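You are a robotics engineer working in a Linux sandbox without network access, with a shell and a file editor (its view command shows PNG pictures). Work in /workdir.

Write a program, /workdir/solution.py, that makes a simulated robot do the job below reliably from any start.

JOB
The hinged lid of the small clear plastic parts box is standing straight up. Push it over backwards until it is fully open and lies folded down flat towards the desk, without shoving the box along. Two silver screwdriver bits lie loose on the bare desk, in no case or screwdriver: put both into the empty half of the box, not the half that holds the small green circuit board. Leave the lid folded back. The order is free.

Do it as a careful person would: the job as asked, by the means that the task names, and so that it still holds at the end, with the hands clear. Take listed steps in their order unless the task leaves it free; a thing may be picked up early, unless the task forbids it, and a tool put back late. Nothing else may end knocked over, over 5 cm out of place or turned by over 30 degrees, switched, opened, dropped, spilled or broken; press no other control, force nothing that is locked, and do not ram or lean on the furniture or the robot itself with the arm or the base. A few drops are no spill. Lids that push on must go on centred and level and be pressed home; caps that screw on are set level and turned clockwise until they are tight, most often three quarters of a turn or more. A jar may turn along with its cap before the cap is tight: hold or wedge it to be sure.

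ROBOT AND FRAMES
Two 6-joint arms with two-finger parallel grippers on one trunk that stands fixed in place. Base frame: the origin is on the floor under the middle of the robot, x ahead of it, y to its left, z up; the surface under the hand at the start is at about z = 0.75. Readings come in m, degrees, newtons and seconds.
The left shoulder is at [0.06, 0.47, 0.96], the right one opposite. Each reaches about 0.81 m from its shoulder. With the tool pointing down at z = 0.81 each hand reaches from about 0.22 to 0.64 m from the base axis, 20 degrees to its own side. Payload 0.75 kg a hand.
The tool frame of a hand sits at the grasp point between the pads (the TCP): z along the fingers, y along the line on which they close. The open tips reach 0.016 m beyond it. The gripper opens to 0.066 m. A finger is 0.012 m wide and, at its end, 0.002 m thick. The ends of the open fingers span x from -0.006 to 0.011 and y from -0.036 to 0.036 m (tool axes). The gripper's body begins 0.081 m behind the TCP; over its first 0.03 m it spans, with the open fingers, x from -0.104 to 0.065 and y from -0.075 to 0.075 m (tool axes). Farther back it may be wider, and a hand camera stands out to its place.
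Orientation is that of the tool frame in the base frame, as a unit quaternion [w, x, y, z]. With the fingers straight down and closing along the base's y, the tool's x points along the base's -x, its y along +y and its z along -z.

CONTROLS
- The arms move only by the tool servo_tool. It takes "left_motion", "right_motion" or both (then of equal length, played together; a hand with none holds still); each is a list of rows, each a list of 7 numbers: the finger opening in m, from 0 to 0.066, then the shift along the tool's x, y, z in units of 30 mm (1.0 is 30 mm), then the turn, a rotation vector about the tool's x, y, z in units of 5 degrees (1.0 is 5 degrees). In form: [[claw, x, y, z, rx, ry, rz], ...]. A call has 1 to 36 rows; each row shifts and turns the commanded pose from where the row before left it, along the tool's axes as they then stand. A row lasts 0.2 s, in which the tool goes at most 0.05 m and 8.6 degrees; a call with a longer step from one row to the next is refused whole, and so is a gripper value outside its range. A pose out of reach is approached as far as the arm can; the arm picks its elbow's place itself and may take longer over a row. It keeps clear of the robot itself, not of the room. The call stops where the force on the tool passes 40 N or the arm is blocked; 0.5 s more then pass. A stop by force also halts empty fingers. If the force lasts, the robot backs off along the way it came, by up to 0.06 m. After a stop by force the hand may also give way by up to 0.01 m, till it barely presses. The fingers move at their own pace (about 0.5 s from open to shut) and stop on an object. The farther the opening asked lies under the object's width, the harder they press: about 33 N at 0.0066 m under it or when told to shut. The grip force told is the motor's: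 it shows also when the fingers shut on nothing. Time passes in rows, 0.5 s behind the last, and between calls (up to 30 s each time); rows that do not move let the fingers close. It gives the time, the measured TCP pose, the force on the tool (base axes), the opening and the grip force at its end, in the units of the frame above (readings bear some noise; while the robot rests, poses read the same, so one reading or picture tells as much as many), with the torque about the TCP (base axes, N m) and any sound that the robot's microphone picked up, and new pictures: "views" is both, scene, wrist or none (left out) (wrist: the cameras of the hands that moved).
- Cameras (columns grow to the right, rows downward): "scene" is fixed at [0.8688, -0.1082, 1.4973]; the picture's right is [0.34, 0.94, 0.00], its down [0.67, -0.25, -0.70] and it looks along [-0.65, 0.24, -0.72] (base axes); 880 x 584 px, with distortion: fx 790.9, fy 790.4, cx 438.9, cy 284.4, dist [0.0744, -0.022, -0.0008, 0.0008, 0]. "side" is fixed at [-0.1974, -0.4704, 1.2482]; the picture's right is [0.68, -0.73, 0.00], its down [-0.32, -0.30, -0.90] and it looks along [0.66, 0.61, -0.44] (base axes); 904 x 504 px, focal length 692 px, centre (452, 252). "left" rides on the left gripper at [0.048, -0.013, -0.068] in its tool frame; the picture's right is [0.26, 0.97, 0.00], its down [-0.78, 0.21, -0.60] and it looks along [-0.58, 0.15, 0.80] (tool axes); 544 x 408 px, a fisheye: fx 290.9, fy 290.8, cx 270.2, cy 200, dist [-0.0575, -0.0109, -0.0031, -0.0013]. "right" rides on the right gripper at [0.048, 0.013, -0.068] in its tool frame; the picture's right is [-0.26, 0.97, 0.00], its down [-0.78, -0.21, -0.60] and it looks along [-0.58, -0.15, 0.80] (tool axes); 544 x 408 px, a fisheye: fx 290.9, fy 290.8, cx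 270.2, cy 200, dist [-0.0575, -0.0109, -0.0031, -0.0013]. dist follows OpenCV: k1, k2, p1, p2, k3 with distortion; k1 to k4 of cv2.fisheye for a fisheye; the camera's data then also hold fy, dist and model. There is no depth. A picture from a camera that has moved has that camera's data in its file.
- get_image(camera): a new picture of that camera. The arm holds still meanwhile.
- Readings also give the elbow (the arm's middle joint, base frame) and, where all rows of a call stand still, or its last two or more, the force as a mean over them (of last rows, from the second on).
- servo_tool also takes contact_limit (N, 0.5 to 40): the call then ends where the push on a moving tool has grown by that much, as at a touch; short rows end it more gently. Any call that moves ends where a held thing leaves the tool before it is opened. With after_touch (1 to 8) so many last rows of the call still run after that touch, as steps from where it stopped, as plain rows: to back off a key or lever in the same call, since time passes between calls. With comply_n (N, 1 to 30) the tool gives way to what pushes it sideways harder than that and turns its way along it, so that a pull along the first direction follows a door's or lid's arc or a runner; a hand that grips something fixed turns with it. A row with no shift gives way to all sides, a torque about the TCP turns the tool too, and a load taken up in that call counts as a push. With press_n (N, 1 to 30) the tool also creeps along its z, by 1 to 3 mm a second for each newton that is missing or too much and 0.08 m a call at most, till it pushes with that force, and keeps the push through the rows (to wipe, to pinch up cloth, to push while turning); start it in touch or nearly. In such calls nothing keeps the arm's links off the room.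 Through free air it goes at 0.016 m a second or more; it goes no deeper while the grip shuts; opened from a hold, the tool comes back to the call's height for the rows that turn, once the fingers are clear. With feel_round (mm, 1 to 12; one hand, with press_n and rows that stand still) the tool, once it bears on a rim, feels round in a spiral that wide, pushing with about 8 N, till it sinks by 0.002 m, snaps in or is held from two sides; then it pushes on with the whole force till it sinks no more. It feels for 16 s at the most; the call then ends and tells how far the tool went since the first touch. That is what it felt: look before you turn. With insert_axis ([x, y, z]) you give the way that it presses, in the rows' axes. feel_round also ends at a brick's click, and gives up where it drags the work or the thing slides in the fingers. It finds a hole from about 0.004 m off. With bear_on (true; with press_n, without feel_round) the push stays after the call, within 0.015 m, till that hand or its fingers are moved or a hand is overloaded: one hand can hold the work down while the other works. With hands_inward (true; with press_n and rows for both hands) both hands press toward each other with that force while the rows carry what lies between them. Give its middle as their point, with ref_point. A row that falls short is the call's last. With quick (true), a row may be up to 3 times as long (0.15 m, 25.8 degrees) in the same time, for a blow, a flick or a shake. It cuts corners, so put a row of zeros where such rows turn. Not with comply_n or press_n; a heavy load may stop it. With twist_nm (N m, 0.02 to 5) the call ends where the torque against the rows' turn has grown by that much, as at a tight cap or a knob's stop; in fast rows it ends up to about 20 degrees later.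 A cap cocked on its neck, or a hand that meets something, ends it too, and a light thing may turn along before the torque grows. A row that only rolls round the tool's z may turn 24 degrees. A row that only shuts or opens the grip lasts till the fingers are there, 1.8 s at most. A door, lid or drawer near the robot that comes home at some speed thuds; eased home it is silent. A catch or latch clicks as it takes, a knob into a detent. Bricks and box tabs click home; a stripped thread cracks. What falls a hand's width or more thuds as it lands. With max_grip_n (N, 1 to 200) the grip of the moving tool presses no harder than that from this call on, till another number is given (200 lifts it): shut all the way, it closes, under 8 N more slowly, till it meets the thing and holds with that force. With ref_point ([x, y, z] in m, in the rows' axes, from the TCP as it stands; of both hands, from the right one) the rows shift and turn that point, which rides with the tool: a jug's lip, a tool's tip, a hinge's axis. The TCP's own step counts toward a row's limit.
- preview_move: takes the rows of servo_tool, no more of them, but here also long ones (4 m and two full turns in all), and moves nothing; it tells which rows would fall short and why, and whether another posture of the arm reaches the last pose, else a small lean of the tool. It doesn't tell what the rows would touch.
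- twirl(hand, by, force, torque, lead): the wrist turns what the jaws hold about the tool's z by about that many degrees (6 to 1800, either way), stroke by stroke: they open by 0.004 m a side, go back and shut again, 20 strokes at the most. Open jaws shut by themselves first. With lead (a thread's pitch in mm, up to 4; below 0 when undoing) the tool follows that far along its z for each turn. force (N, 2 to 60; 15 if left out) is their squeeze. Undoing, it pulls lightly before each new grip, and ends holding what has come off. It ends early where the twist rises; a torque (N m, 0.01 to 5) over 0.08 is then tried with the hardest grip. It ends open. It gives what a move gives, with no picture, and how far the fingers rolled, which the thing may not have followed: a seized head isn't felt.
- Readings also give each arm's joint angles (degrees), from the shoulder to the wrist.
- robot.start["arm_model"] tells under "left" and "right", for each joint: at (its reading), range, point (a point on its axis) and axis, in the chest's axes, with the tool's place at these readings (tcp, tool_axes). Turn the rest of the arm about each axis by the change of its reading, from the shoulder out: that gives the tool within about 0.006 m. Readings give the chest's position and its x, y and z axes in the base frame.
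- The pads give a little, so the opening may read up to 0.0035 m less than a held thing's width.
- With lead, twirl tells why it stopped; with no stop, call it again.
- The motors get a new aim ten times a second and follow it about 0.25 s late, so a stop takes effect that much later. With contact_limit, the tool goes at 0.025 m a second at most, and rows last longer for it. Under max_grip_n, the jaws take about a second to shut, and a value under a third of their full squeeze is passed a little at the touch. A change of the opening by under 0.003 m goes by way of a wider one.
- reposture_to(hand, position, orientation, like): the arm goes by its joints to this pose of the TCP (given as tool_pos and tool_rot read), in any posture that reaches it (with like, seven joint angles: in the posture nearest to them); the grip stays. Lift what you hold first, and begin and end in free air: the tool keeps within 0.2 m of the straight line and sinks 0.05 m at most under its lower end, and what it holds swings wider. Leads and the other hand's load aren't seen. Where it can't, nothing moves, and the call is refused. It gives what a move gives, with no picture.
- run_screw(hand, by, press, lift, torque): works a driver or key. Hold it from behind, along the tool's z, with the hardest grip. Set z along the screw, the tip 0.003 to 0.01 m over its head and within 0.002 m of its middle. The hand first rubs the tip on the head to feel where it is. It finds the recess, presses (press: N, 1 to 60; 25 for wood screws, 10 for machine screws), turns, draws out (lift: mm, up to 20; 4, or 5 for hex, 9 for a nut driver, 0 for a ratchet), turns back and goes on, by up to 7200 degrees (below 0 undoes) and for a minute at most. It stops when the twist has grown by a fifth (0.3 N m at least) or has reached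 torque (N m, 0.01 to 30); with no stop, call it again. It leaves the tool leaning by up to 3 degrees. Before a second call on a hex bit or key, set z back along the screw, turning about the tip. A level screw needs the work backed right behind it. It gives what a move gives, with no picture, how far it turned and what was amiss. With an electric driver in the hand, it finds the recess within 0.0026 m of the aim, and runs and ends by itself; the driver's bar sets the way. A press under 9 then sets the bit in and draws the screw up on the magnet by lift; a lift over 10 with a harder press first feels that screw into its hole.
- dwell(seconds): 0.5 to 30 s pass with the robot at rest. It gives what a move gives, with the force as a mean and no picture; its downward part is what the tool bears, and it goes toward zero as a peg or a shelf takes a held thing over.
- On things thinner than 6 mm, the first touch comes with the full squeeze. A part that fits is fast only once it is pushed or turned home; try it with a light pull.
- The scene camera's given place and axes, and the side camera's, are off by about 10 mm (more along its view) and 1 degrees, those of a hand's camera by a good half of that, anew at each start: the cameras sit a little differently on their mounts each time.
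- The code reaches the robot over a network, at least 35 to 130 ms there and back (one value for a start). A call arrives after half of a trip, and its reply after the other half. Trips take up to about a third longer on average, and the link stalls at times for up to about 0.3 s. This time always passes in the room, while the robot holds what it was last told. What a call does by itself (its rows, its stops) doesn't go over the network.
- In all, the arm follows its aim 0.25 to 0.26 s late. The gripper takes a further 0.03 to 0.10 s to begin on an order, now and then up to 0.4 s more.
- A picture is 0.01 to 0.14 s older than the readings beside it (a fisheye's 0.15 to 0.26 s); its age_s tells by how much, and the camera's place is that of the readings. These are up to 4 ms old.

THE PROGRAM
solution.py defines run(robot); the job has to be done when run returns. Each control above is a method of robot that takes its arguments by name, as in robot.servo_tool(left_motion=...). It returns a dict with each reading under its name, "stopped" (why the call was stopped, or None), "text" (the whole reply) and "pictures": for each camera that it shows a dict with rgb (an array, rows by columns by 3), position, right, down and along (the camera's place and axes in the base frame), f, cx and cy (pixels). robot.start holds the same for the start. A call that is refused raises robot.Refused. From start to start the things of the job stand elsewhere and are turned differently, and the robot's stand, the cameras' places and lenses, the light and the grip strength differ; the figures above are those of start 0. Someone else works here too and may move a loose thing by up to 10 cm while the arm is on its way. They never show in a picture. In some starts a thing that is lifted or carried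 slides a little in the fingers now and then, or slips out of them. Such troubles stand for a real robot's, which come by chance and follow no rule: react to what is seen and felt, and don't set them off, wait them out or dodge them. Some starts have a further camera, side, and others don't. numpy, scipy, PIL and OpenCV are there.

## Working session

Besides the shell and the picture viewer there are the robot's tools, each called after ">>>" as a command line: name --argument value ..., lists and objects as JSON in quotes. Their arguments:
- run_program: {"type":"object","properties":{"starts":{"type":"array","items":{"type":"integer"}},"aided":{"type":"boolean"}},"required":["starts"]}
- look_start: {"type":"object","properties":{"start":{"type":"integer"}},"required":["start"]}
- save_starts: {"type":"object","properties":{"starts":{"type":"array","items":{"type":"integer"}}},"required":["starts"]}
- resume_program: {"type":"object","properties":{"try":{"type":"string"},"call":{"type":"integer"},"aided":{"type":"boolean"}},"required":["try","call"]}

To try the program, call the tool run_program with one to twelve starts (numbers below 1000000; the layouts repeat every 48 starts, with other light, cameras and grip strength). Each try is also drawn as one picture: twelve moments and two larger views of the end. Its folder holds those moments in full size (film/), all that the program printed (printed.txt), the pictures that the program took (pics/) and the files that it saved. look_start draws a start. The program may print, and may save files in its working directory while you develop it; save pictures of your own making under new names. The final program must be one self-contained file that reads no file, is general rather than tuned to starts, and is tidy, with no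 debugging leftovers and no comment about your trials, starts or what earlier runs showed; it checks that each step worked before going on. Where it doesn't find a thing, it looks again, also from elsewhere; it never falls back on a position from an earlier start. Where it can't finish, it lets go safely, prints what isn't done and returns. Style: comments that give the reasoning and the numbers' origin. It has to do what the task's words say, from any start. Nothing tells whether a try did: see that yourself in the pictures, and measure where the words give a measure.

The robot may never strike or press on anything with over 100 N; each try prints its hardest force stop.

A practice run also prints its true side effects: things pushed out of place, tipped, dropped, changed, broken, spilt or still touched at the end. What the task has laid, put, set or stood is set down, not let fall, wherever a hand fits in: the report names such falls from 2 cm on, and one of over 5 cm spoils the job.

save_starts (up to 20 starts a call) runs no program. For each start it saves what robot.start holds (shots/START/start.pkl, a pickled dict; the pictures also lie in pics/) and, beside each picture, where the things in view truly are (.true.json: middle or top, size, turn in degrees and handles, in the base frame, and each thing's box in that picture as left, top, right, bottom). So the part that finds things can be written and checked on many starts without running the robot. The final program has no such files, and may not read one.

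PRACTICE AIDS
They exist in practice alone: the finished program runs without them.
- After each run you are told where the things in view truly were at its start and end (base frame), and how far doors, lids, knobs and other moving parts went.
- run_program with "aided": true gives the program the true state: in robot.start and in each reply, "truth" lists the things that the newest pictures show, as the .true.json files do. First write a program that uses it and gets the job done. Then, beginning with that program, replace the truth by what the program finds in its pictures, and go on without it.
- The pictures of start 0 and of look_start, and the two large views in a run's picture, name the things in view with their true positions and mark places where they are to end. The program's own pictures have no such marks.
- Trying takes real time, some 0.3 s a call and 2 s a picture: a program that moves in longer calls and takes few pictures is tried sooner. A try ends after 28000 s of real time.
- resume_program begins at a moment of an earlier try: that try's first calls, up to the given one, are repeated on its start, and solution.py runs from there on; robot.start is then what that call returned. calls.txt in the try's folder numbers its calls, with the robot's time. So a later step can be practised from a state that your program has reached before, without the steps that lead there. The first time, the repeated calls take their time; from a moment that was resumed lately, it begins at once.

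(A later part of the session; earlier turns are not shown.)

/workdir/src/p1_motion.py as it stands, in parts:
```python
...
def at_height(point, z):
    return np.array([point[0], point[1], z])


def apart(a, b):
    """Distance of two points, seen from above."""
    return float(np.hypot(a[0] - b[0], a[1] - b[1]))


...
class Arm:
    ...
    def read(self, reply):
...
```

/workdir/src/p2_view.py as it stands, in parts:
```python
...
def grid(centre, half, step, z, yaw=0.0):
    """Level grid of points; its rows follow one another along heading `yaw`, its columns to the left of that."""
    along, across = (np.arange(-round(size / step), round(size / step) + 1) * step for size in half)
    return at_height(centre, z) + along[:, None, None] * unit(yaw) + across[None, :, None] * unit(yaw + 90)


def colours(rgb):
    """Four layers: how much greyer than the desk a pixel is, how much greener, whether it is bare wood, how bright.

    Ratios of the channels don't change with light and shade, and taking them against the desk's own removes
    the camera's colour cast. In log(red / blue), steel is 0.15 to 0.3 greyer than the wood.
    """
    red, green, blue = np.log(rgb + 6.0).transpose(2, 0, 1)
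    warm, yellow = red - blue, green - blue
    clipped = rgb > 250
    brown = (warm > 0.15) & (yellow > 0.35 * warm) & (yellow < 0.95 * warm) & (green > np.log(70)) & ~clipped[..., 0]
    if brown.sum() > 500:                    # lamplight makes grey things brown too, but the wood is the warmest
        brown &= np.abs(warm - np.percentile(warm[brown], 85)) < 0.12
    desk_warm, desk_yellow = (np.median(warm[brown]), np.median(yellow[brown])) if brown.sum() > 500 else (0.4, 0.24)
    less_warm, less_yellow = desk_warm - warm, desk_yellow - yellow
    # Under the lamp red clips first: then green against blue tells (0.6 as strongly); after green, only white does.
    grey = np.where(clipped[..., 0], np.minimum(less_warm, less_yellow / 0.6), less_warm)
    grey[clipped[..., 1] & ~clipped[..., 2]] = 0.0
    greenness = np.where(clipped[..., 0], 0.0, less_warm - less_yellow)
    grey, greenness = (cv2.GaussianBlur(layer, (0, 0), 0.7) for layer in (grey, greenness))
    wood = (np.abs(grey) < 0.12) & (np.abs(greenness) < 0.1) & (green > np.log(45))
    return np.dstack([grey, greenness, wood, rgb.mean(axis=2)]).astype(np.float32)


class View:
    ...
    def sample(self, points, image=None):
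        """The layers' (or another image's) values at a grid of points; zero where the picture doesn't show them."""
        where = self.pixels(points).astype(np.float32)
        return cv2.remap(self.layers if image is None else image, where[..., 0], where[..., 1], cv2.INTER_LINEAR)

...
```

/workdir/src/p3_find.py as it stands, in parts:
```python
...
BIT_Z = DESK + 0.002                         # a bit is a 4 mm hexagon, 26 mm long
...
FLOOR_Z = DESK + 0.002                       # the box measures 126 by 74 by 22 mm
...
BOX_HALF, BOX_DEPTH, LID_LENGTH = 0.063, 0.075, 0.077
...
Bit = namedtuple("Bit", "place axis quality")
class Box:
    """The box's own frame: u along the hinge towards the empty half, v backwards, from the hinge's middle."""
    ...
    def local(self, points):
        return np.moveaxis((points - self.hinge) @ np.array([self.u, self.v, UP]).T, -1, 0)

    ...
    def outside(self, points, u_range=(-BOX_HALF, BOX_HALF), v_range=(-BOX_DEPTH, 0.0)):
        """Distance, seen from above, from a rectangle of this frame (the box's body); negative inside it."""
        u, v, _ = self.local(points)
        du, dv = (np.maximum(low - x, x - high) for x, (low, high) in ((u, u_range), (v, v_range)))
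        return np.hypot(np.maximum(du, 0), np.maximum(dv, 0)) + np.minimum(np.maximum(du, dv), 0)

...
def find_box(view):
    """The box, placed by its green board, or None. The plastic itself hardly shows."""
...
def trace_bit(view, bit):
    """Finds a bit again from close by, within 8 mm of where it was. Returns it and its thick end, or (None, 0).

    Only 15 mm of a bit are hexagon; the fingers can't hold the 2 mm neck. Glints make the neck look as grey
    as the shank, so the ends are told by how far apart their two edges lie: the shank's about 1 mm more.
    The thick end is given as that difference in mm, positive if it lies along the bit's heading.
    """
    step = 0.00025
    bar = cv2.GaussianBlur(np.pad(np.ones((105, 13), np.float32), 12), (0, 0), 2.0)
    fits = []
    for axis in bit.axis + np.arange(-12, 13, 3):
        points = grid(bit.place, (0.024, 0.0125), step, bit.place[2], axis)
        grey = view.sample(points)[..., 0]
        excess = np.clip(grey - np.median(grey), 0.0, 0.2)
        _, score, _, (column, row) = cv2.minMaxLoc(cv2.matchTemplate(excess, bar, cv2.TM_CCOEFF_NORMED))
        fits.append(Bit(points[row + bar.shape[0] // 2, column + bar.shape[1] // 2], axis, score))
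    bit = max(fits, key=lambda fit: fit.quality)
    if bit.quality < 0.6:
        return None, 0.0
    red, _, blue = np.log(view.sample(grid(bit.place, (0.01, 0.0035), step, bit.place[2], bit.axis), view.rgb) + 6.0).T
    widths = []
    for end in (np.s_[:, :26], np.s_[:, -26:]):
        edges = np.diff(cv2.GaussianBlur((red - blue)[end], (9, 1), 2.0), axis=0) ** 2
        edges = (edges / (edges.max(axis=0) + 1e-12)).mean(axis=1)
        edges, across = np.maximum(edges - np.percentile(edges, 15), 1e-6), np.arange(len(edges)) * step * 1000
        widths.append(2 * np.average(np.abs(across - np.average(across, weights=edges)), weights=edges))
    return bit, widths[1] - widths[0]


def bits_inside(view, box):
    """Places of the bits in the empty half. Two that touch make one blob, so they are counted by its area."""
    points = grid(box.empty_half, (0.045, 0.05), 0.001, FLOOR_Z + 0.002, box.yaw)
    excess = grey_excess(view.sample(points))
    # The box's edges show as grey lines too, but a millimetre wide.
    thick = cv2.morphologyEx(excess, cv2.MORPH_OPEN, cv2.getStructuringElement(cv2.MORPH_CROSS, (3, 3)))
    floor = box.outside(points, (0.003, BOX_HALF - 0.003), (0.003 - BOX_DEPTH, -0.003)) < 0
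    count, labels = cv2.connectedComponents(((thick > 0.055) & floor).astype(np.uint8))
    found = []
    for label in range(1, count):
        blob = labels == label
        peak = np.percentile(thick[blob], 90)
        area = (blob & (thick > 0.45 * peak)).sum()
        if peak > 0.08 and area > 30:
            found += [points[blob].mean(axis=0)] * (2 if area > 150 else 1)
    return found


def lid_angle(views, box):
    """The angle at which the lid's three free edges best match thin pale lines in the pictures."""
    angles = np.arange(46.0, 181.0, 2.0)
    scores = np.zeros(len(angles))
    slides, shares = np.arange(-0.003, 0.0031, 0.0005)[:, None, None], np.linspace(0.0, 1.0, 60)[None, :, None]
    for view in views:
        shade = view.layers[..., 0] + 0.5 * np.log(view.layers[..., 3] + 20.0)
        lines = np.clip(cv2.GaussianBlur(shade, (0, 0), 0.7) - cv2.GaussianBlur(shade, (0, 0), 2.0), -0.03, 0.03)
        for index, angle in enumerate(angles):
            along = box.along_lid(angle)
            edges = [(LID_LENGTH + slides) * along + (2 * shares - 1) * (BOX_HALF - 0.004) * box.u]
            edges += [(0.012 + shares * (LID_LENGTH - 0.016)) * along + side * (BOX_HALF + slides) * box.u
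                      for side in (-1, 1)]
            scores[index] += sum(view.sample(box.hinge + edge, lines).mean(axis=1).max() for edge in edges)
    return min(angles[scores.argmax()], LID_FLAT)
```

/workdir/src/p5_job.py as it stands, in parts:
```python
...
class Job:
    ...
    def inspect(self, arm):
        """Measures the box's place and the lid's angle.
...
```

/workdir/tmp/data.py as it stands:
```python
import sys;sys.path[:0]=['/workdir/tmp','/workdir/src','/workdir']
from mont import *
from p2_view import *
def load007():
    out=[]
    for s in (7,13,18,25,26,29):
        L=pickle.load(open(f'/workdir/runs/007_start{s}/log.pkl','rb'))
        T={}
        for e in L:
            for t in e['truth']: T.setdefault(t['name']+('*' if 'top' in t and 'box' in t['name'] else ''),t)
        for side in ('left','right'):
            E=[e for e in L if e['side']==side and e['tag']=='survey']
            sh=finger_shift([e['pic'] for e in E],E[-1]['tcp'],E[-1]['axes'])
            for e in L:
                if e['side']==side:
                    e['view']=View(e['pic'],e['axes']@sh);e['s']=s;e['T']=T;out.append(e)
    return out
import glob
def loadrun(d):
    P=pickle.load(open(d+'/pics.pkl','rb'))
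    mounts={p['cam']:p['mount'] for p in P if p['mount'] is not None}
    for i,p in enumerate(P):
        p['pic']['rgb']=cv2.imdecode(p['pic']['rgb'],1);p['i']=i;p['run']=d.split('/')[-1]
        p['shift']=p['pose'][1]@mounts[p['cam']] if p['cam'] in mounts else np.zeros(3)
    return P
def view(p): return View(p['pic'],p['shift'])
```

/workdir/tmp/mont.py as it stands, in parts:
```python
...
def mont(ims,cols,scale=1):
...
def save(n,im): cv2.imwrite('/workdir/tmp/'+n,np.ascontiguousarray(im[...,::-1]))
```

View /workdir/tmp/a.png

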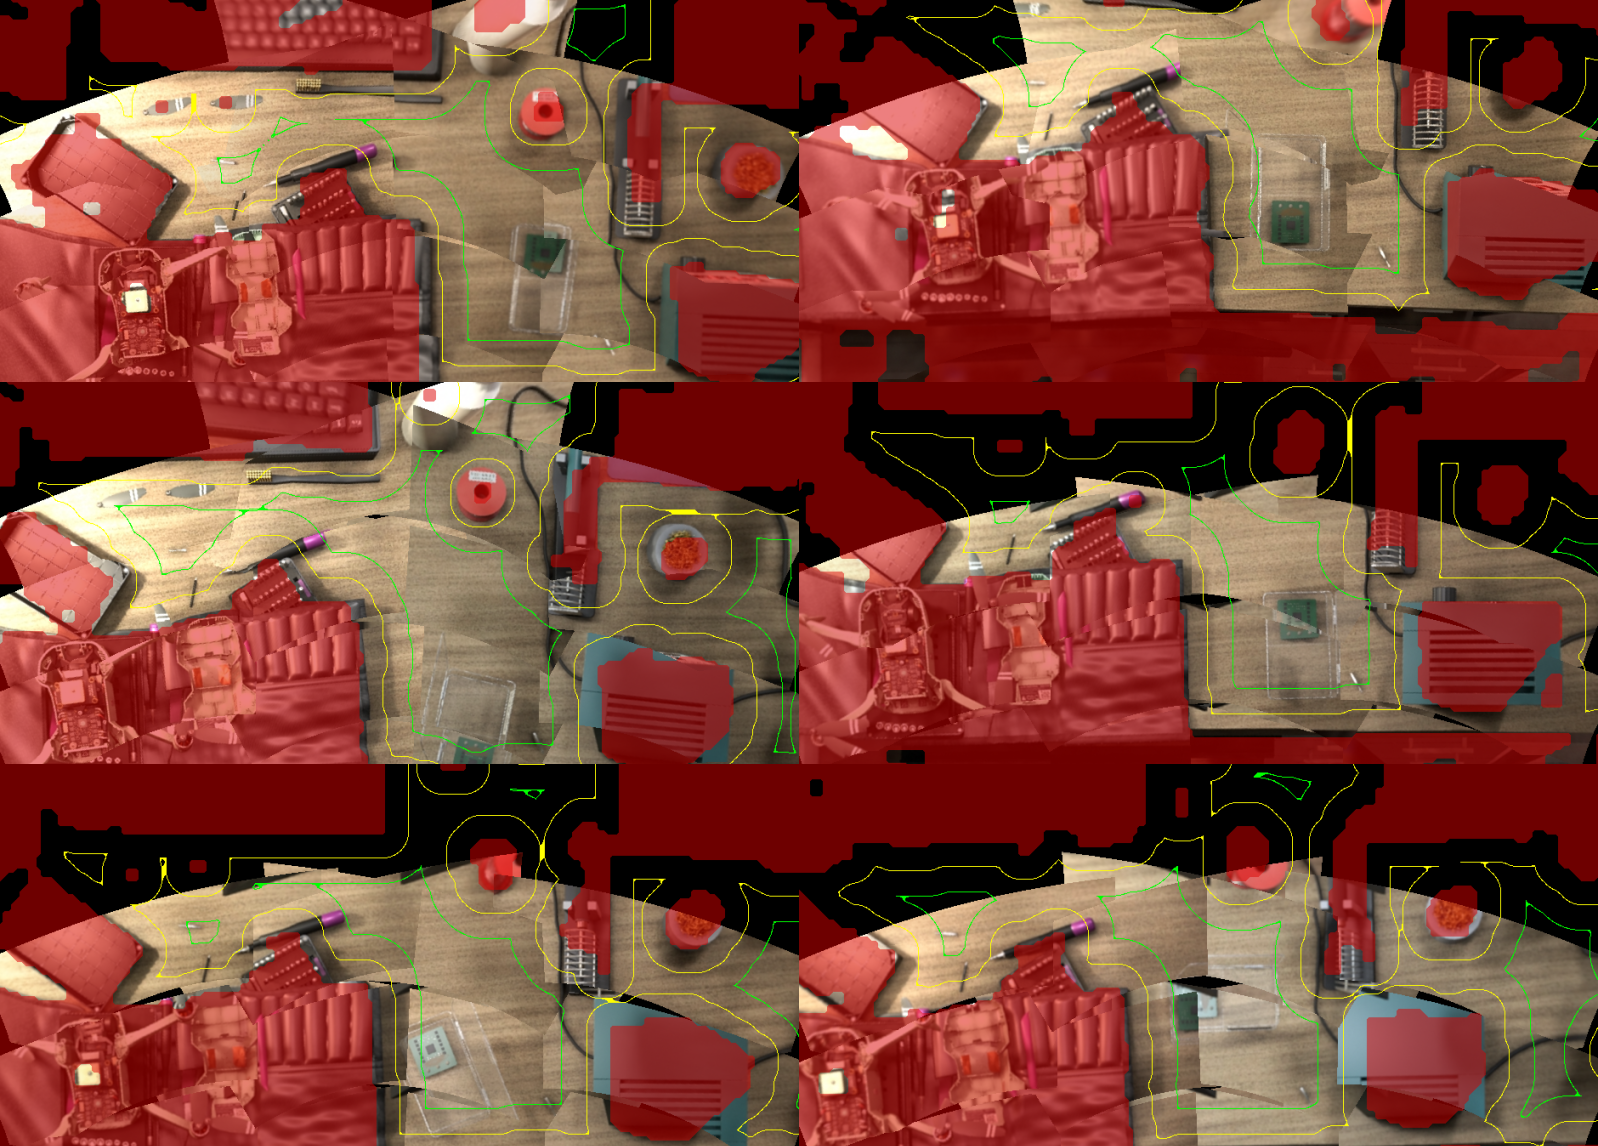

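```bash
cd /workdir; sed -n '/^ 198.9   > fold_lid/,/^ 218.7  > fetch/p' runs/014_start37/dev.txt | cut -c1-170; for s in 29 7; do echo; sed -n '/> fold_lid/,/<inspect/p' runs/014_start$s/dev.txt | cut -c1-170; grep -m1 'pic 16' runs/014_start$s/dev.txt; done; ls runs/014_start37 runs/014_start37/film; cat runs/014_start37/calls.txt | sed -n '85,100p' | cut -c1-200
```

```text
 198.9   > fold_lid  right
 198.9    > stroke  right [[0.3784 -0.1668 0.8309], [0.3751 -0.1966 0.8309], [0.3745 -0.2017 0.8303], [0.3739 -0.2069 0.8292], [0.3734 -0.2119 0.8278], [0.3728 -0.2169 0.
 198.9     < best_pose Pose([0.3686 -0.2551 0.7911] yaw-96 lean[ 0. -0.] c0.0)
 200.7     . r [0.3801 -0.1667 0.8873] w0.0000 g26 [3.8, 3.8, 5.9]  
 202.7     . r [0.3782 -0.1671 0.8325] w0.0000 g26 [4.8, 2.7, 6.0]  
 207.3     . r [0.3691 -0.2538 0.7920] w0.0000 g26 [4.7, 5.5, 5.7]  
 207.3    > lower right 0.783
 208.3     . r [0.3694 -0.2546 0.7902] w0.0000 g26 [3.9, 3.0, 6.0]  
 209.3     . r [0.3691 -0.2549 0.7880] w0.0000 g25 [5.2, 2.6, 7.3]  
 210.3     . r [0.3686 -0.2555 0.7848] w0.0000 g26 [0.4, -1.5, 5.9]  
 211.3     . r [0.3689 -0.2553 0.7845] w0.0000 g26 [3.6, 1.8, 6.8]  
 212.3     . r [0.3693 -0.2549 0.7831] w0.0000 g26 [3.5, 1.1, 8.9]  
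 212.3  > open_lid 
 212.3   > inspect  right
 215.1    . r [0.3679 -0.2552 0.8817] w0.0000 g26 [-2.9, -2.2, -9.4]  
 216.9    . r [0.3784 -0.1685 0.8848] w0.0658 g0 [-11.7, -13.0, -1.8]  
 216.9    pic 48 lid 170.0 [0.362, -0.187, 0.773] -178.0 f [0.416, -0.048, 0.752] c [0.506, 0.204, 0.752]
 218.7    . r [0.3774 -0.1670 0.9505] w0.0658 g0 [-1.6, -2.6, -9.0]  
 218.7    pic 49 lid 170.0 [0.362, -0.187, 0.773] -178.0 f [0.416, -0.048, 0.752] c [0.506, 0.204, 0.752]
 218.7   <inspect Box([0.3609 -0.1976] -180) lid 170.0 tilt [-0.6 -3.7]
 218.7  > fetch  Bit([0.4250 -0.0500] ax49 q1.00)

  59.1   > fold_lid  right
  59.1    > stroke  right [[0.4776 -0.1051 0.8309], [0.4776 -0.0751 0.8309], [0.4776 -0.0699 0.8303], [0.4776 -0.0648 0.8292], [0.4776 -0.0597 0.8278], [0.4776 -0.0547 0.
  59.1     < best_pose Pose([0.4776 -0.0162 0.7911] yaw90 lean[ 3. 18.] c32.8)
  60.9     . r [0.4773 -0.1065 0.8862] w0.0003 g22 [18.8, 14.2, -1.1]  
  62.9     . r [0.4783 -0.1059 0.8296] w0.0003 g21 [3.7, 2.0, 6.0]  
  67.5     . r [0.4775 -0.0154 0.7914] w0.0003 g21 [-17.3, -18.7, 2.7]  
  67.5    > lower right 0.785
  68.5     . r [0.4770 -0.0151 0.7890] w0.0003 g22 [-17.1, -17.4, 3.0]  
  69.5     . r [0.4773 -0.0149 0.7885] w0.0003 g22 [-8.4, -7.9, 4.6]  
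  70.5     . r [0.4774 -0.0147 0.7867] w0.0003 g22 [-8.3, -9.0, 3.9]  
  71.5     . r [0.4773 -0.0148 0.7848] w0.0003 g22 [-9.9, -10.7, 4.8]  
  71.5  > open_lid 
  71.5   > inspect  right
  74.3    . r [0.4782 -0.0130 0.8834] w0.0003 g21 [-0.4, -0.4, -8.3]  
  76.1    . r [0.4771 -0.1058 0.8829] w0.0658 g0 [21.1, 19.4, -1.3]  
  76.1    pic 21 lid 170.0 [0.478, -0.074, 0.773] 0.0 f [0.399, -0.227, 0.752] c [0.606, 0.204, 0.752]
  77.8    . r [0.4783 -0.1066 0.9498] w0.0658 g0 [12.2, 10.0, -1.7]  
  77.8    pic 22 lid 170.0 [0.478, -0.074, 0.773] 0.0 f [0.399, -0.227, 0.752] c [0.606, 0.204, 0.752]
  77.8   <inspect Box([0.4769 -0.0759] 0) lid 170.0 tilt [-4.3  1.2]
  47.2    pic 16 lid 94.8 [0.478, -0.074, 0.773] 0.0 f [0.399, -0.227, 0.752] c [0.606, 0.204, 0.752]

  59.8   > fold_lid  right
  59.8    > stroke  right [[0.3009 -0.0920 0.8310], [0.3073 -0.0626 0.8310], [0.3084 -0.0575 0.8305], [0.3095 -0.0523 0.8296], [0.3106 -0.0472 0.8283], [0.3117 -0.0421 0.
  59.8     < best_pose Pose([0.3202 -0.0032 0.7911] yaw78 lean[1. 3.] c0.6)
  61.6     . r [0.3020 -0.0879 0.8909] w0.0000 g19 [3.4, 2.5, 6.9]  
  63.9     . r [0.2998 -0.0926 0.8301] w0.0000 g19 [2.2, 4.2, 6.5]  
  68.5     . r [0.3185 -0.0039 0.7876] w0.0000 g19 [-8.5, -17.6, 2.9]  
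  68.5    > lower right 0.783
  69.5     . r [0.3185 -0.0039 0.7866] w0.0000 g20 [-8.3, -18.0, 2.3]  
  70.5     . r [0.3183 -0.0040 0.7854] w0.0000 g20 [-6.6, -13.7, 4.4]  
  71.5     . r [0.3179 -0.0044 0.7833] w0.0000 g19 [-7.0, -13.6, 4.4]  
  71.5  > open_lid 
  71.5   > inspect  right
  74.3    . r [0.3182 -0.0052 0.8836] w0.0000 g20 [-2.3, -3.4, -9.2]  
  76.1    . r [0.3010 -0.0910 0.8873] w0.0657 g0 [10.8, 18.3, 0.0]  
  76.1    pic 21 lid 170.0 [0.309, -0.057, 0.773] -8.0 f [0.299, -0.177, 0.752] c [0.506, 0.254, 0.752]
  77.9    . r [0.3023 -0.0902 0.9500] w0.0657 g0 [-1.3, -1.1, -9.0]  
  77.9    pic 22 lid 170.0 [0.309, -0.057, 0.773] -8.0 f [0.299, -0.177, 0.752] c [0.506, 0.254, 0.752]
  77.9   <inspect Box([0.3077 -0.0622] -12) lid 170.0 tilt [-7.2  1.2]
  47.4    pic 16 lid 94.0 [0.309, -0.057, 0.773] -7.0 f [0.299, -0.177, 0.752] c [0.506, 0.254, 0.752]
runs/014_start37:
calls.txt
dev.txt
film
film.png
pics
pics.pkl
printed.txt
solution.py

runs/014_start37/film:
00_0s.png
01_25s.png
02_57s.png
03_84s.png
04_109s.png
05_142s.png
06_197s.png
07_250s.png
08_310s.png
09_384s.png
10_509s.png
11_622s.png
85 124.8 s servo_tool
86 125.8 s servo_tool
87 126.8 s servo_tool
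88 127.8 s servo_tool
89 128.8 s servo_tool
90 129.8 s servo_tool
91 129.9 s get_image
92 131.2 s servo_tool
93 132.2 s servo_tool
94 133.9 s servo_tool
95 135.7 s servo_tool
96 141.8 s servo_tool
97 144.4 s servo_tool
98 145.4 s servo_tool
99 146.4 s servo_tool
100 147.4 s servo_tool
```

```bash
cd /workdir/tmp; cat > b1.py <<'E'
from data import *
from p4_plan import *
P=loadrun('/workdir/runs/014_start37')
ims=[P[i]['pic']['rgb'] for i in (45,47,49)]
Q=loadrun('/workdir/runs/014_start29');R=loadrun('/workdir/runs/014_start7')
for X in (P,Q,R):
    for p in X:
        if p['stack'][-1]=='look_inside':
            v=view(p);b=find_box(v)
            print(p['run'],p['i'],b is not None,[np.round(np.array(b.local(x))*1000)[:2] for x in bits_inside(v,b)] if b else None)
            ims.append(p['pic']['rgb'])
save('a.png',mont(ims,3))
E
python b1.py
```

```text
014_start37 56 True [array([23., -6.]), array([ 42., -24.])]
014_start29 29 True [array([ 34., -51.]), array([53., -6.])]
014_start29 41 True [array([38., -6.])]
014_start7 29 True [array([ 32., -47.])]
014_start7 37 True [array([ 39., -13.]), array([ 39., -13.]), array([ 29., -40.])]
```

View /workdir/tmp/a.png

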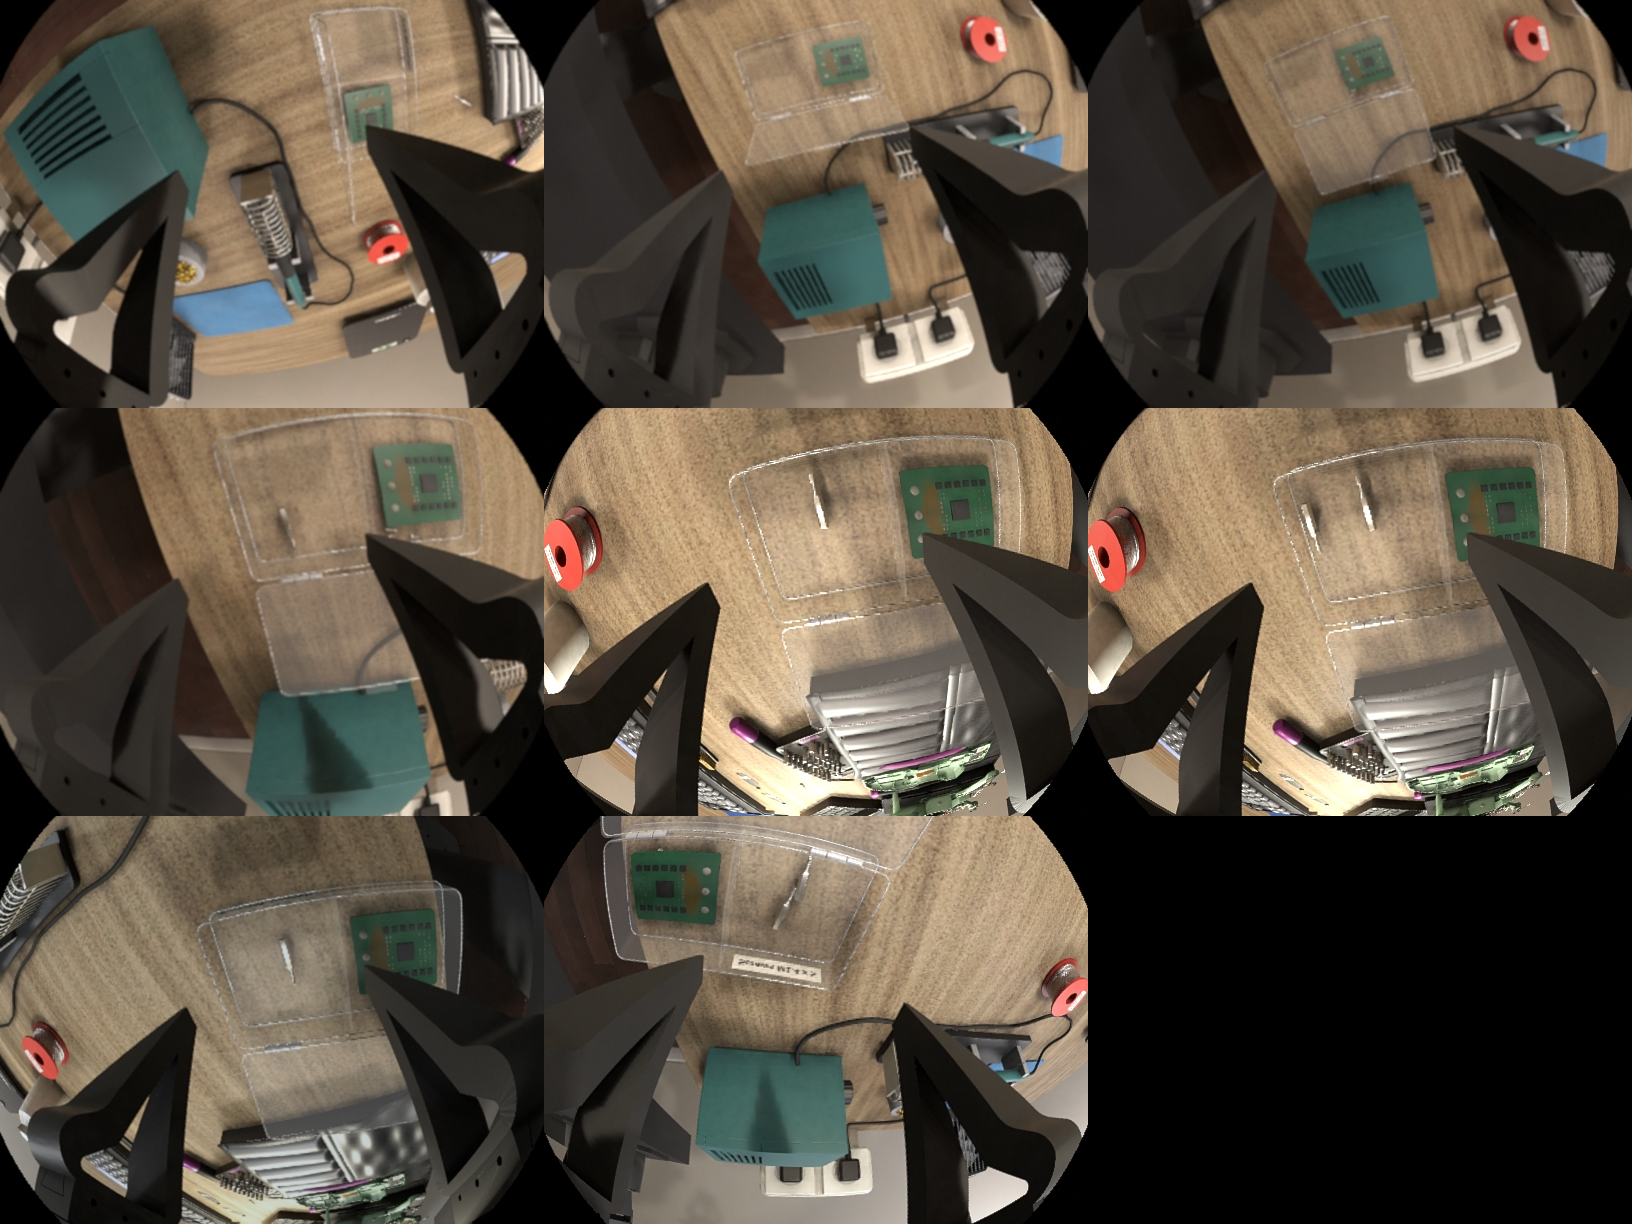

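```bash
cd /workdir/tmp; cat > b6.py <<'E'
from data import *
from p4_plan import *
ims=[]
for r in ('014_start37','014_start29','014_start7'):
    for p in loadrun('/workdir/runs/'+r):
        if p['stack'][-1] in('look_inside',):
            v=view(p);b=find_box(v)
            pts=grid(b.empty_half,(0.045,0.05),0.0005,FLOOR_Z+0.002,b.yaw)
            L=v.sample(pts);rgb=v.sample(pts,v.rgb)
            fl=np.abs(b.outside(pts,(0,BOX_HALF)))<0.0003
            rgb[fl]=(255,0,0)
            g=L[...,0]-np.median(L[...,0]);lb=np.log(L[...,3]+10);lb-=cv2.medianBlur(np.clip(lb*40,0,255).astype(np.uint8),31)/40
            ims+=[rgb.astype(np.uint8),np.clip(g*600+100,0,255).astype(np.uint8),np.clip(lb*250+128,0,255).astype(np.uint8)]
save('a.png',mont(ims,6,1.4))
E
python b6.py
```

```text
(no output)
```

View /workdir/tmp/a.png

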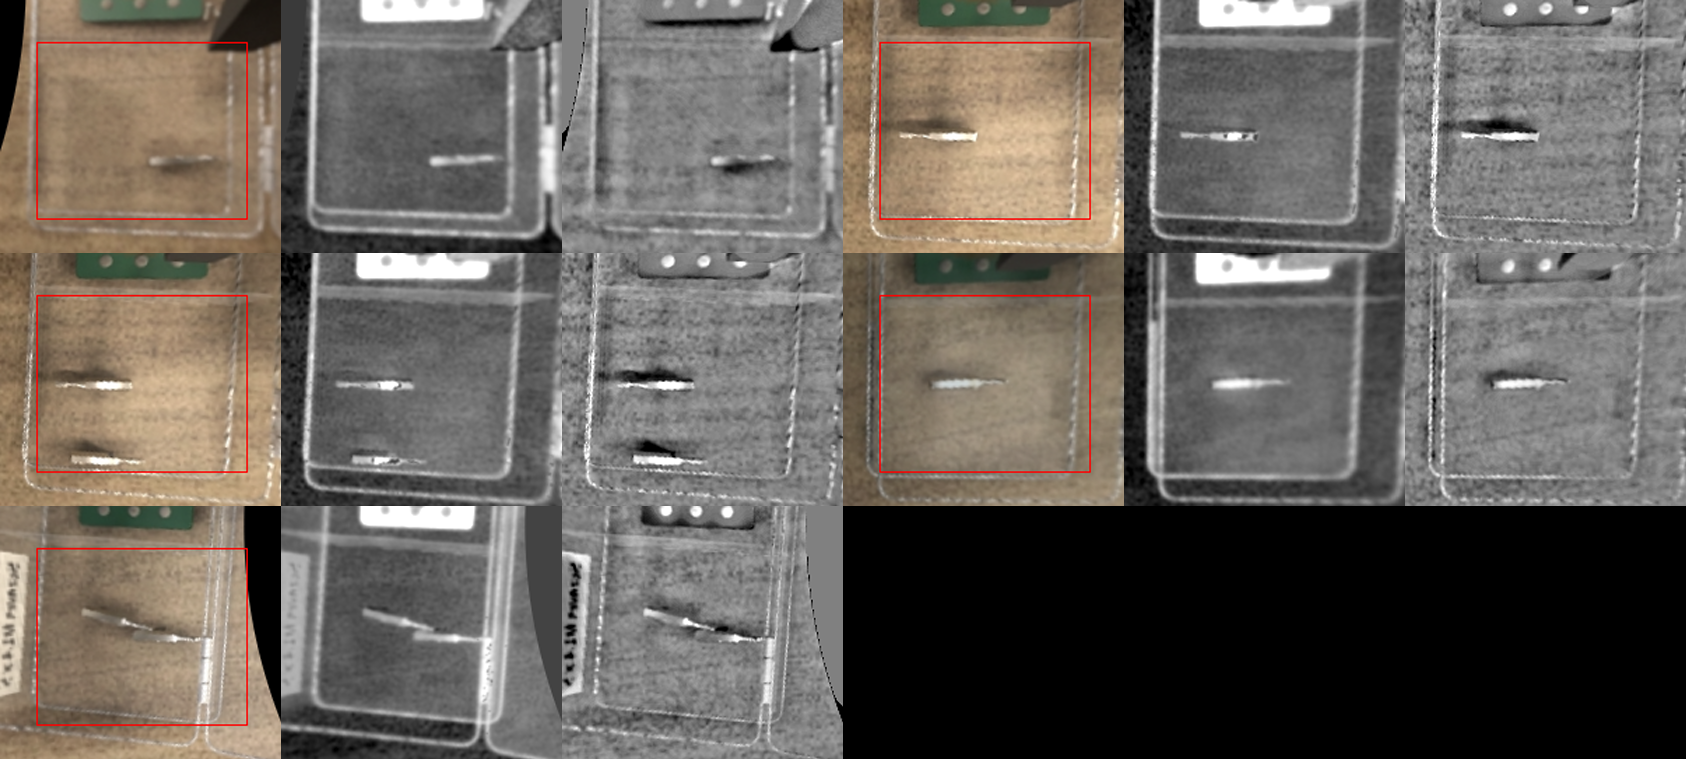

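```bash
cd /workdir
python - <<'E'
p='src/p3_find.py';s=open(p).read()
old=s[s.index("def bits_inside"):s.index("def lid_angle")]
new='''def bits_inside(view, box):
    """Places of the bits in the empty half, in a picture from right above it."""
    points = grid(box.empty_half, (0.04, 0.045), 0.0005, FLOOR_Z + 0.002, box.yaw)
    grey = view.sample(points)[..., 0]
    excess = np.clip(grey - np.median(grey), 0.0, 0.2)
    # The box's edges show as grey lines too, but they run on for 40 mm and more.
    spread = cv2.dilate(excess, np.ones((3, 3)))
    excess -= np.minimum(excess, np.maximum(*(cv2.morphologyEx(spread, cv2.MORPH_OPEN, np.ones(shape))
                                              for shape in ((1, 81), (81, 1)))))
    floor = box.outside(points, (0.002, BOX_HALF - 0.001), (-BOX_DEPTH, -0.003)) < 0
    found = []
    while len(found) < 2:
        fits = []
        for angle in range(0, 180, 10):
            bar = cv2.fillConvexPoly(np.zeros((49, 49), np.float32),
                                     np.int32(np.round(cv2.boxPoints(((24, 24), (42, 3), angle)))), 1.0)
            _, score, _, spot = cv2.minMaxLoc(cv2.filter2D(excess, -1, bar / bar.sum()) * floor)
            fits.append((score, spot, angle))
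        score, spot, angle = max(fits)
        if score < 0.05:
            break
        found.append(points[spot[::-1]])
        cv2.fillConvexPoly(excess, np.int32(cv2.boxPoints((spot, (58, 9), angle))), 0.0)
    return found


'''
s=s.replace(old,new)
open(p,'w').write(s)
E
cd tmp; cat > b7.py <<'E'
from data import *
import p3_find,inspect
from p4_plan import *
src=inspect.getsource(bits_inside).replace("if score < 0.05:","print('%.3f'%score,np.round(np.array(box.local(points[spot[::-1]]))*1000)[:2],end=' ')\n        if score<0:").replace('< 2:','< 3:')
exec(src)
for r in sys.argv[1:]:
    for p in loadrun(r):
        if p['stack'][-1] in('look_inside',):
            v=view(p);b=find_box(v) or Box(*p['box']);print(p['run'],p['i'],end=' ');bits_inside(v,b);print()
E
python b7.py ../runs/014*
cat > b8.py <<'E'
from data import *
from p4_plan import *
# eject pin and true bits in close pictures
for r in sys.argv[1:]:
    for p in loadrun(r):
        if p['stack'][-1]=='pick' and '1.8 mm cross bit' in p['T'] and p['cam']=='left':
            v=view(p);c=np.array(p['T']['1.8 mm cross bit']['centre'])
            for name,pl,ax in (('bit',c,84),('pin',c+[-.052,-.019,0],160)):
                b=trace_bit(v,Bit(pl,ax,1))
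                if b[0] is None: print(p['run'],p['i'],name,None);continue
                b,t=b
                L=v.sample(grid(b.place,(0.012,0.008),0.0005,b.place[2],b.axis))[...,3]
                mid=L[:,14:19];print(p['run'],p['i'],name,'ncc %.2f thick %.2f'%(b.quality,t),'bright mean %.2f p80 %.2f'%(mid.mean()/np.median(L),np.percentile(mid,80)/np.median(L)))
E
python b8.py ../runs/014* ../runs/009*
```

```text
014_start29 29 0.099 [ 33. -53.] 0.044 [55. -7.] 0.026 [ 42. -24.] 
014_start29 41 0.119 [ 32. -52.] 0.098 [ 59. -52.] 0.055 [53. -8.] 
014_start37 56 0.115 [ 42. -24.] 0.042 [  2. -12.] 0.033 [14. -6.] 
014_start7 29 0.152 [ 31. -46.] 0.053 [52. -7.] 0.028 [ 35. -47.] 
014_start7 37 0.116 [ 30. -35.] 0.104 [ 45. -16.] 0.065 [ 59. -44.] 
014_start29 32 bit ncc 0.70 thick -0.52 bright mean 1.16 p80 1.26
014_start29 32 pin ncc 0.74 thick -0.01 bright mean 0.60 p80 0.80
014_start29 33 bit ncc 0.71 thick -0.90 bright mean 1.17 p80 1.30
014_start29 33 pin ncc 0.75 thick -0.26 bright mean 0.61 p80 0.86
014_start37 59 bit ncc 0.90 thick -1.16 bright mean 0.99 p80 1.24
014_start37 59 pin None
014_start37 60 bit ncc 0.90 thick -1.46 bright mean 0.99 p80 1.26
014_start37 60 pin None
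014_start37 87 bit None
014_start37 87 pin None
014_start37 108 bit None
014_start37 108 pin None
014_start37 109 bit None
014_start37 109 pin None
014_start7 33 bit ncc 0.92 thick -1.06 bright mean 0.95 p80 1.18
014_start7 33 pin None
014_start7 34 bit ncc 0.91 thick -1.20 bright mean 0.97 p80 1.20
014_start7 34 pin None
```

```bash
cd /workdir; for s in 29 7; do grep -E '< (bits_near|trace_bit)|> pick|<survey' runs/014_start$s/dev.txt | cut -c1-150; done; cd tmp; cat > b8.py <<'E'
from data import *
from p4_plan import *
for r in sys.argv[1:]:
    o=[]
    for p in loadrun(r):
        if p['stack'][-1] in('pick','straddle') and '1.8 mm cross bit' in p['T']:
            v=view(p)
            c=min((np.array(p['T'][n]['centre']) for n in ('1.8 mm cross bit','1.8 mm flat bit')),key=lambda c:apart(c,p['pose'][0]))
            if apart(c,p['pose'][0])>0.03: continue
            fs=[trace_bit(v,Bit(at_height(p['pose'][0]+p['pose'][1]@TIP,BIT_Z),ax,1)) for ax in range(0,180,25)]
            fs=[f for f in fs if f[0]]
            if not fs: o.append('none');continue
            b,t=max(fs,key=lambda f:f[0].quality)
            L=v.sample(grid(b.place,(0.012,0.008),0.0005,b.place[2],b.axis))[...,3]
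            mid=L[:,14:19];o.append('%.2f/%.2f'%(b.quality,mid.mean()/np.median(L)))
    print(r[-11:],*o)
E
python b8.py ../runs/014* ../runs/009*
```

```text
  41.9  <survey Box([0.4695 -0.0688] 0) [Bit([0.3921 -0.2200] ax-150 q0.16), Bit([0.6026 0.1927] ax89 q0.13)] ['[0.0142 0.0022 -0.0060]', '[-0.0046 -0
  53.2   < bits_near []
  80.8   < bits_near [Bit([0.4000 -0.2279] ax-152 q0.18)]
  80.8   > pick  right Bit([0.4000 -0.2279] ax-152 q0.18)
  84.7    < bits_near [Bit([0.3977 -0.2259] ax-152 q0.15)]
  86.5    < trace_bit [Bit([0.3968 -0.2258] ax-152 q0.92), -1.251]
  88.0    < trace_bit [Bit([0.3965 -0.2254] ax-152 q0.92), -1.506]
  94.3     < trace_bit [Bit([0.3961 -0.2245] ax-152 q0.90), -0.595]
 131.0   < bits_near [Bit([0.6019 0.1958] ax89 q0.14)]
 131.0   > pick  left Bit([0.6019 0.1958] ax89 q0.14)
 137.4    < bits_near [Bit([0.6063 0.2005] ax86 q0.14)]
 139.0    < trace_bit [Bit([0.6068 0.2037] ax86 q0.71), -0.541]
 140.5    < trace_bit [Bit([0.6072 0.2054] ax86 q0.72), -0.931]
 147.0     < trace_bit [None, 0.000]
 182.4   < bits_near [Bit([0.3694 -0.0452] ax53 q0.18)]
 182.4   > pick  right Bit([0.3694 -0.0452] ax53 q0.18)
 186.5    < bits_near [Bit([0.3720 -0.0410] ax50 q0.16)]
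 188.2    < trace_bit [Bit([0.3720 -0.0394] ax50 q0.89), -0.928]
 189.8    < trace_bit [Bit([0.3716 -0.0384] ax50 q0.86), -1.450]
 194.1     < trace_bit [Bit([0.3712 -0.0416] ax50 q0.75), -0.833]
  42.5  <survey Box([0.2918 -0.0546] -12) [Bit([0.2718 -0.1706] ax-156 q0.18), Bit([0.4786 0.2061] ax112 q0.17), Bit([0.5027 0.2635] ax89 q0.15), Bit(
  53.7   < bits_near []
  80.1   < bits_near [Bit([0.2957 -0.1826] ax-156 q0.18)]
  80.1   > pick  right Bit([0.2957 -0.1826] ax-156 q0.18)
  88.4    < bits_near [Bit([0.2957 -0.1811] ax-157 q0.17)]
  90.1    < trace_bit [Bit([0.2935 -0.1811] ax-157 q0.91), -0.894]
  91.7    < trace_bit [Bit([0.2927 -0.1818] ax-157 q0.93), -0.843]
  97.0     < trace_bit [Bit([0.2933 -0.1799] ax-157 q0.89), -0.958]
 134.8   < bits_near [Bit([0.5031 0.2634] ax88 q0.07)]
 136.5   < bits_near [Bit([0.5027 0.2618] ax88 q0.13)]
 136.5   > pick  left Bit([0.5027 0.2618] ax88 q0.13)
 142.7    < bits_near []
 144.4    < trace_bit [Bit([0.5054 0.2585] ax85 q0.92), -1.046]
 145.9    < trace_bit [Bit([0.5062 0.2567] ax85 q0.92), -1.225]
 152.5     < trace_bit [Bit([0.5065 0.2544] ax85 q0.89), -1.384]
014_start29 0.92/1.20 0.92/1.26 0.90/1.42 0.69/1.16 0.71/1.17 none 0.90/1.48 0.87/1.61 0.80/1.90
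014_start37 0.93/1.54 0.94/1.55 0.85/1.88 0.81/1.31 0.82/1.34 0.82/1.64 0.90/0.99 0.89/0.98 0.90/1.02 0.89/1.31 0.90/1.23 0.83/1.37 0.69/1.24 0.68/1.21 0.68/1.15 0.68/1.13
/014_start7 0.91/1.04 0.93/1.03 0.91/1.32 0.92/0.95 0.91/0.97 0.89/0.98
/009_start1
/009_start2
009_start25
009_start29
009_start37
/009_start7
```

```bash
cd /workdir/tmp; cat > b9.py <<'E'
from data import *
from p4_plan import *
ims=[]
for r,I in (('014_start29',(31,32,33,34)),('014_start7',(32,33))):
    P=loadrun('/workdir/runs/'+r)
    for i in I:
        p=P[i];v=view(p);c=np.array(p['T']['1.8 mm cross bit']['centre'])
        pts=grid(c,(0.03,0.03),0.00025,BIT_Z,84);g=v.sample(pts)[...,0]
        ims+=[v.sample(pts,v.rgb).astype(np.uint8),np.clip((g-np.median(g))*600+100,0,255).astype(np.uint8)]
save('a.png',mont(ims,6))
E
python b9.py
```

```text
(no output)
```

View /workdir/tmp/a.png

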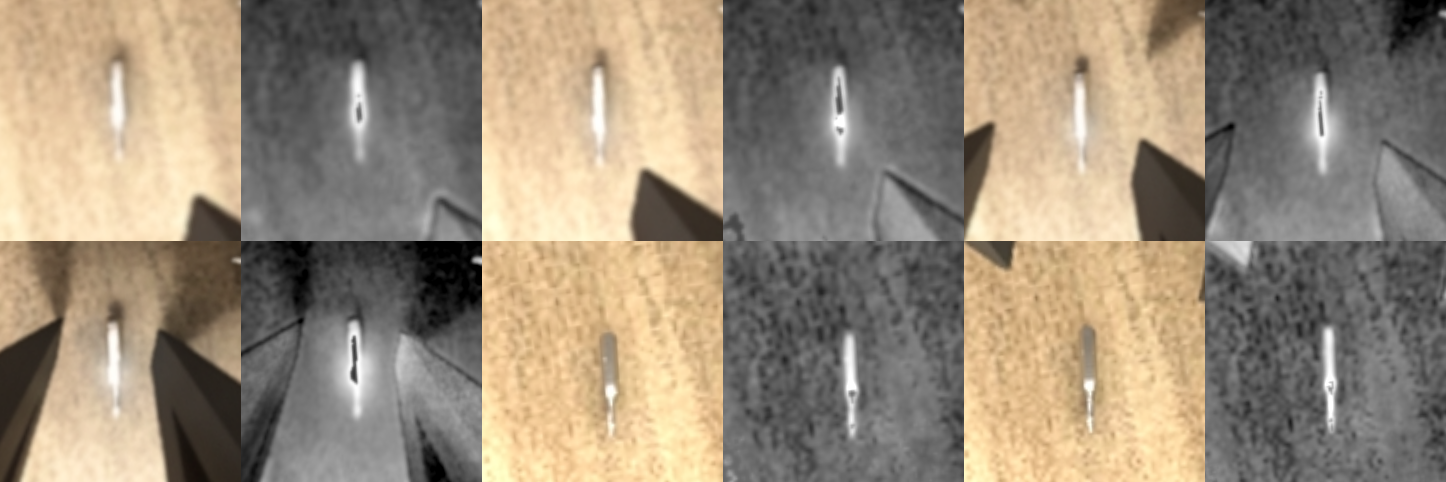

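```bash
cd /workdir; python - <<'E'
p='src/p2_view.py';s=open(p).read()
s=s.replace('''    grey[clipped[..., 1] & ~clipped[..., 2]] = 0.0
''','''    glare = cv2.medianBlur(rgb[..., 1].astype(np.uint8), 31) > 236
    grey[glare & clipped[..., 1] & ~clipped[..., 2]] = 0.0
''')
open(p,'w').write(s)
p='src/p3_find.py';s=open(p).read()
s=s.replace('''    if bit.quality < 0.6:
        return None, 0.0
''','''    brightness = view.sample(grid(bit.place, (0.012, 0.008), 0.001, bit.place[2], bit.axis))[..., 3]
    # Steel is as bright as the wood or brighter; a black pin of the same size has 0.6 of that.
    if bit.quality < 0.6 or brightness[:, 7:10].mean() < 0.72 * np.median(brightness):
        return None, 0.0
''')
s=s.replace('''    floor = box.outside(points, (0.002, BOX_HALF - 0.001), (-BOX_DEPTH, -0.003)) < 0
''','''    floor = box.outside(points, (0.014, BOX_HALF - 0.013), (0.012 - BOX_DEPTH, -0.015)) < 0.012     # less its corners
''').replace("if score < 0.05:","if score < 0.07:")
open(p,'w').write(s)
E
cd tmp; sed -i 's/if score < 0.05:/if score < 0.07:/' b7.py; python b7.py ../runs/014*; python b8.py ../runs/014*; python b5.py
```

```text
014_start29 29 0.141 [ 33. -50.] 0.058 [52. -7.] 0.026 [ 42. -24.] 
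014_start29 41 0.139 [ 32. -52.] 0.139 [ 59. -51.] 0.070 [53. -8.] 
014_start37 56 0.115 [ 42. -24.] 0.039 [  3. -13.] 0.033 [14. -6.] 
014_start7 29 0.152 [ 31. -46.] 0.053 [52. -7.] 0.028 [ 35. -47.] 
014_start7 37 0.116 [ 30. -35.] 0.104 [ 45. -16.] 0.065 [ 59. -44.] 
014_start29 0.92/1.20 0.92/1.26 0.90/1.42 0.85/1.16 0.80/1.17 0.71/1.20 0.90/1.48 0.88/1.61 0.82/1.90
014_start37 0.93/1.54 0.94/1.55 0.87/1.88 0.81/1.31 0.82/1.34 0.82/1.64 0.90/0.99 0.89/0.98 0.90/1.02 0.89/1.31 0.90/1.23 0.83/1.37 0.70/1.24 0.69/1.21 0.68/1.15 0.68/1.13
/014_start7 0.91/1.04 0.93/1.03 0.91/1.32 0.92/0.96 0.92/0.96 0.89/0.98
25 68
true q [0.02 0.05 0.07 0.13 0.16]
false q [0.07 0.08 0.11 0.18]
```

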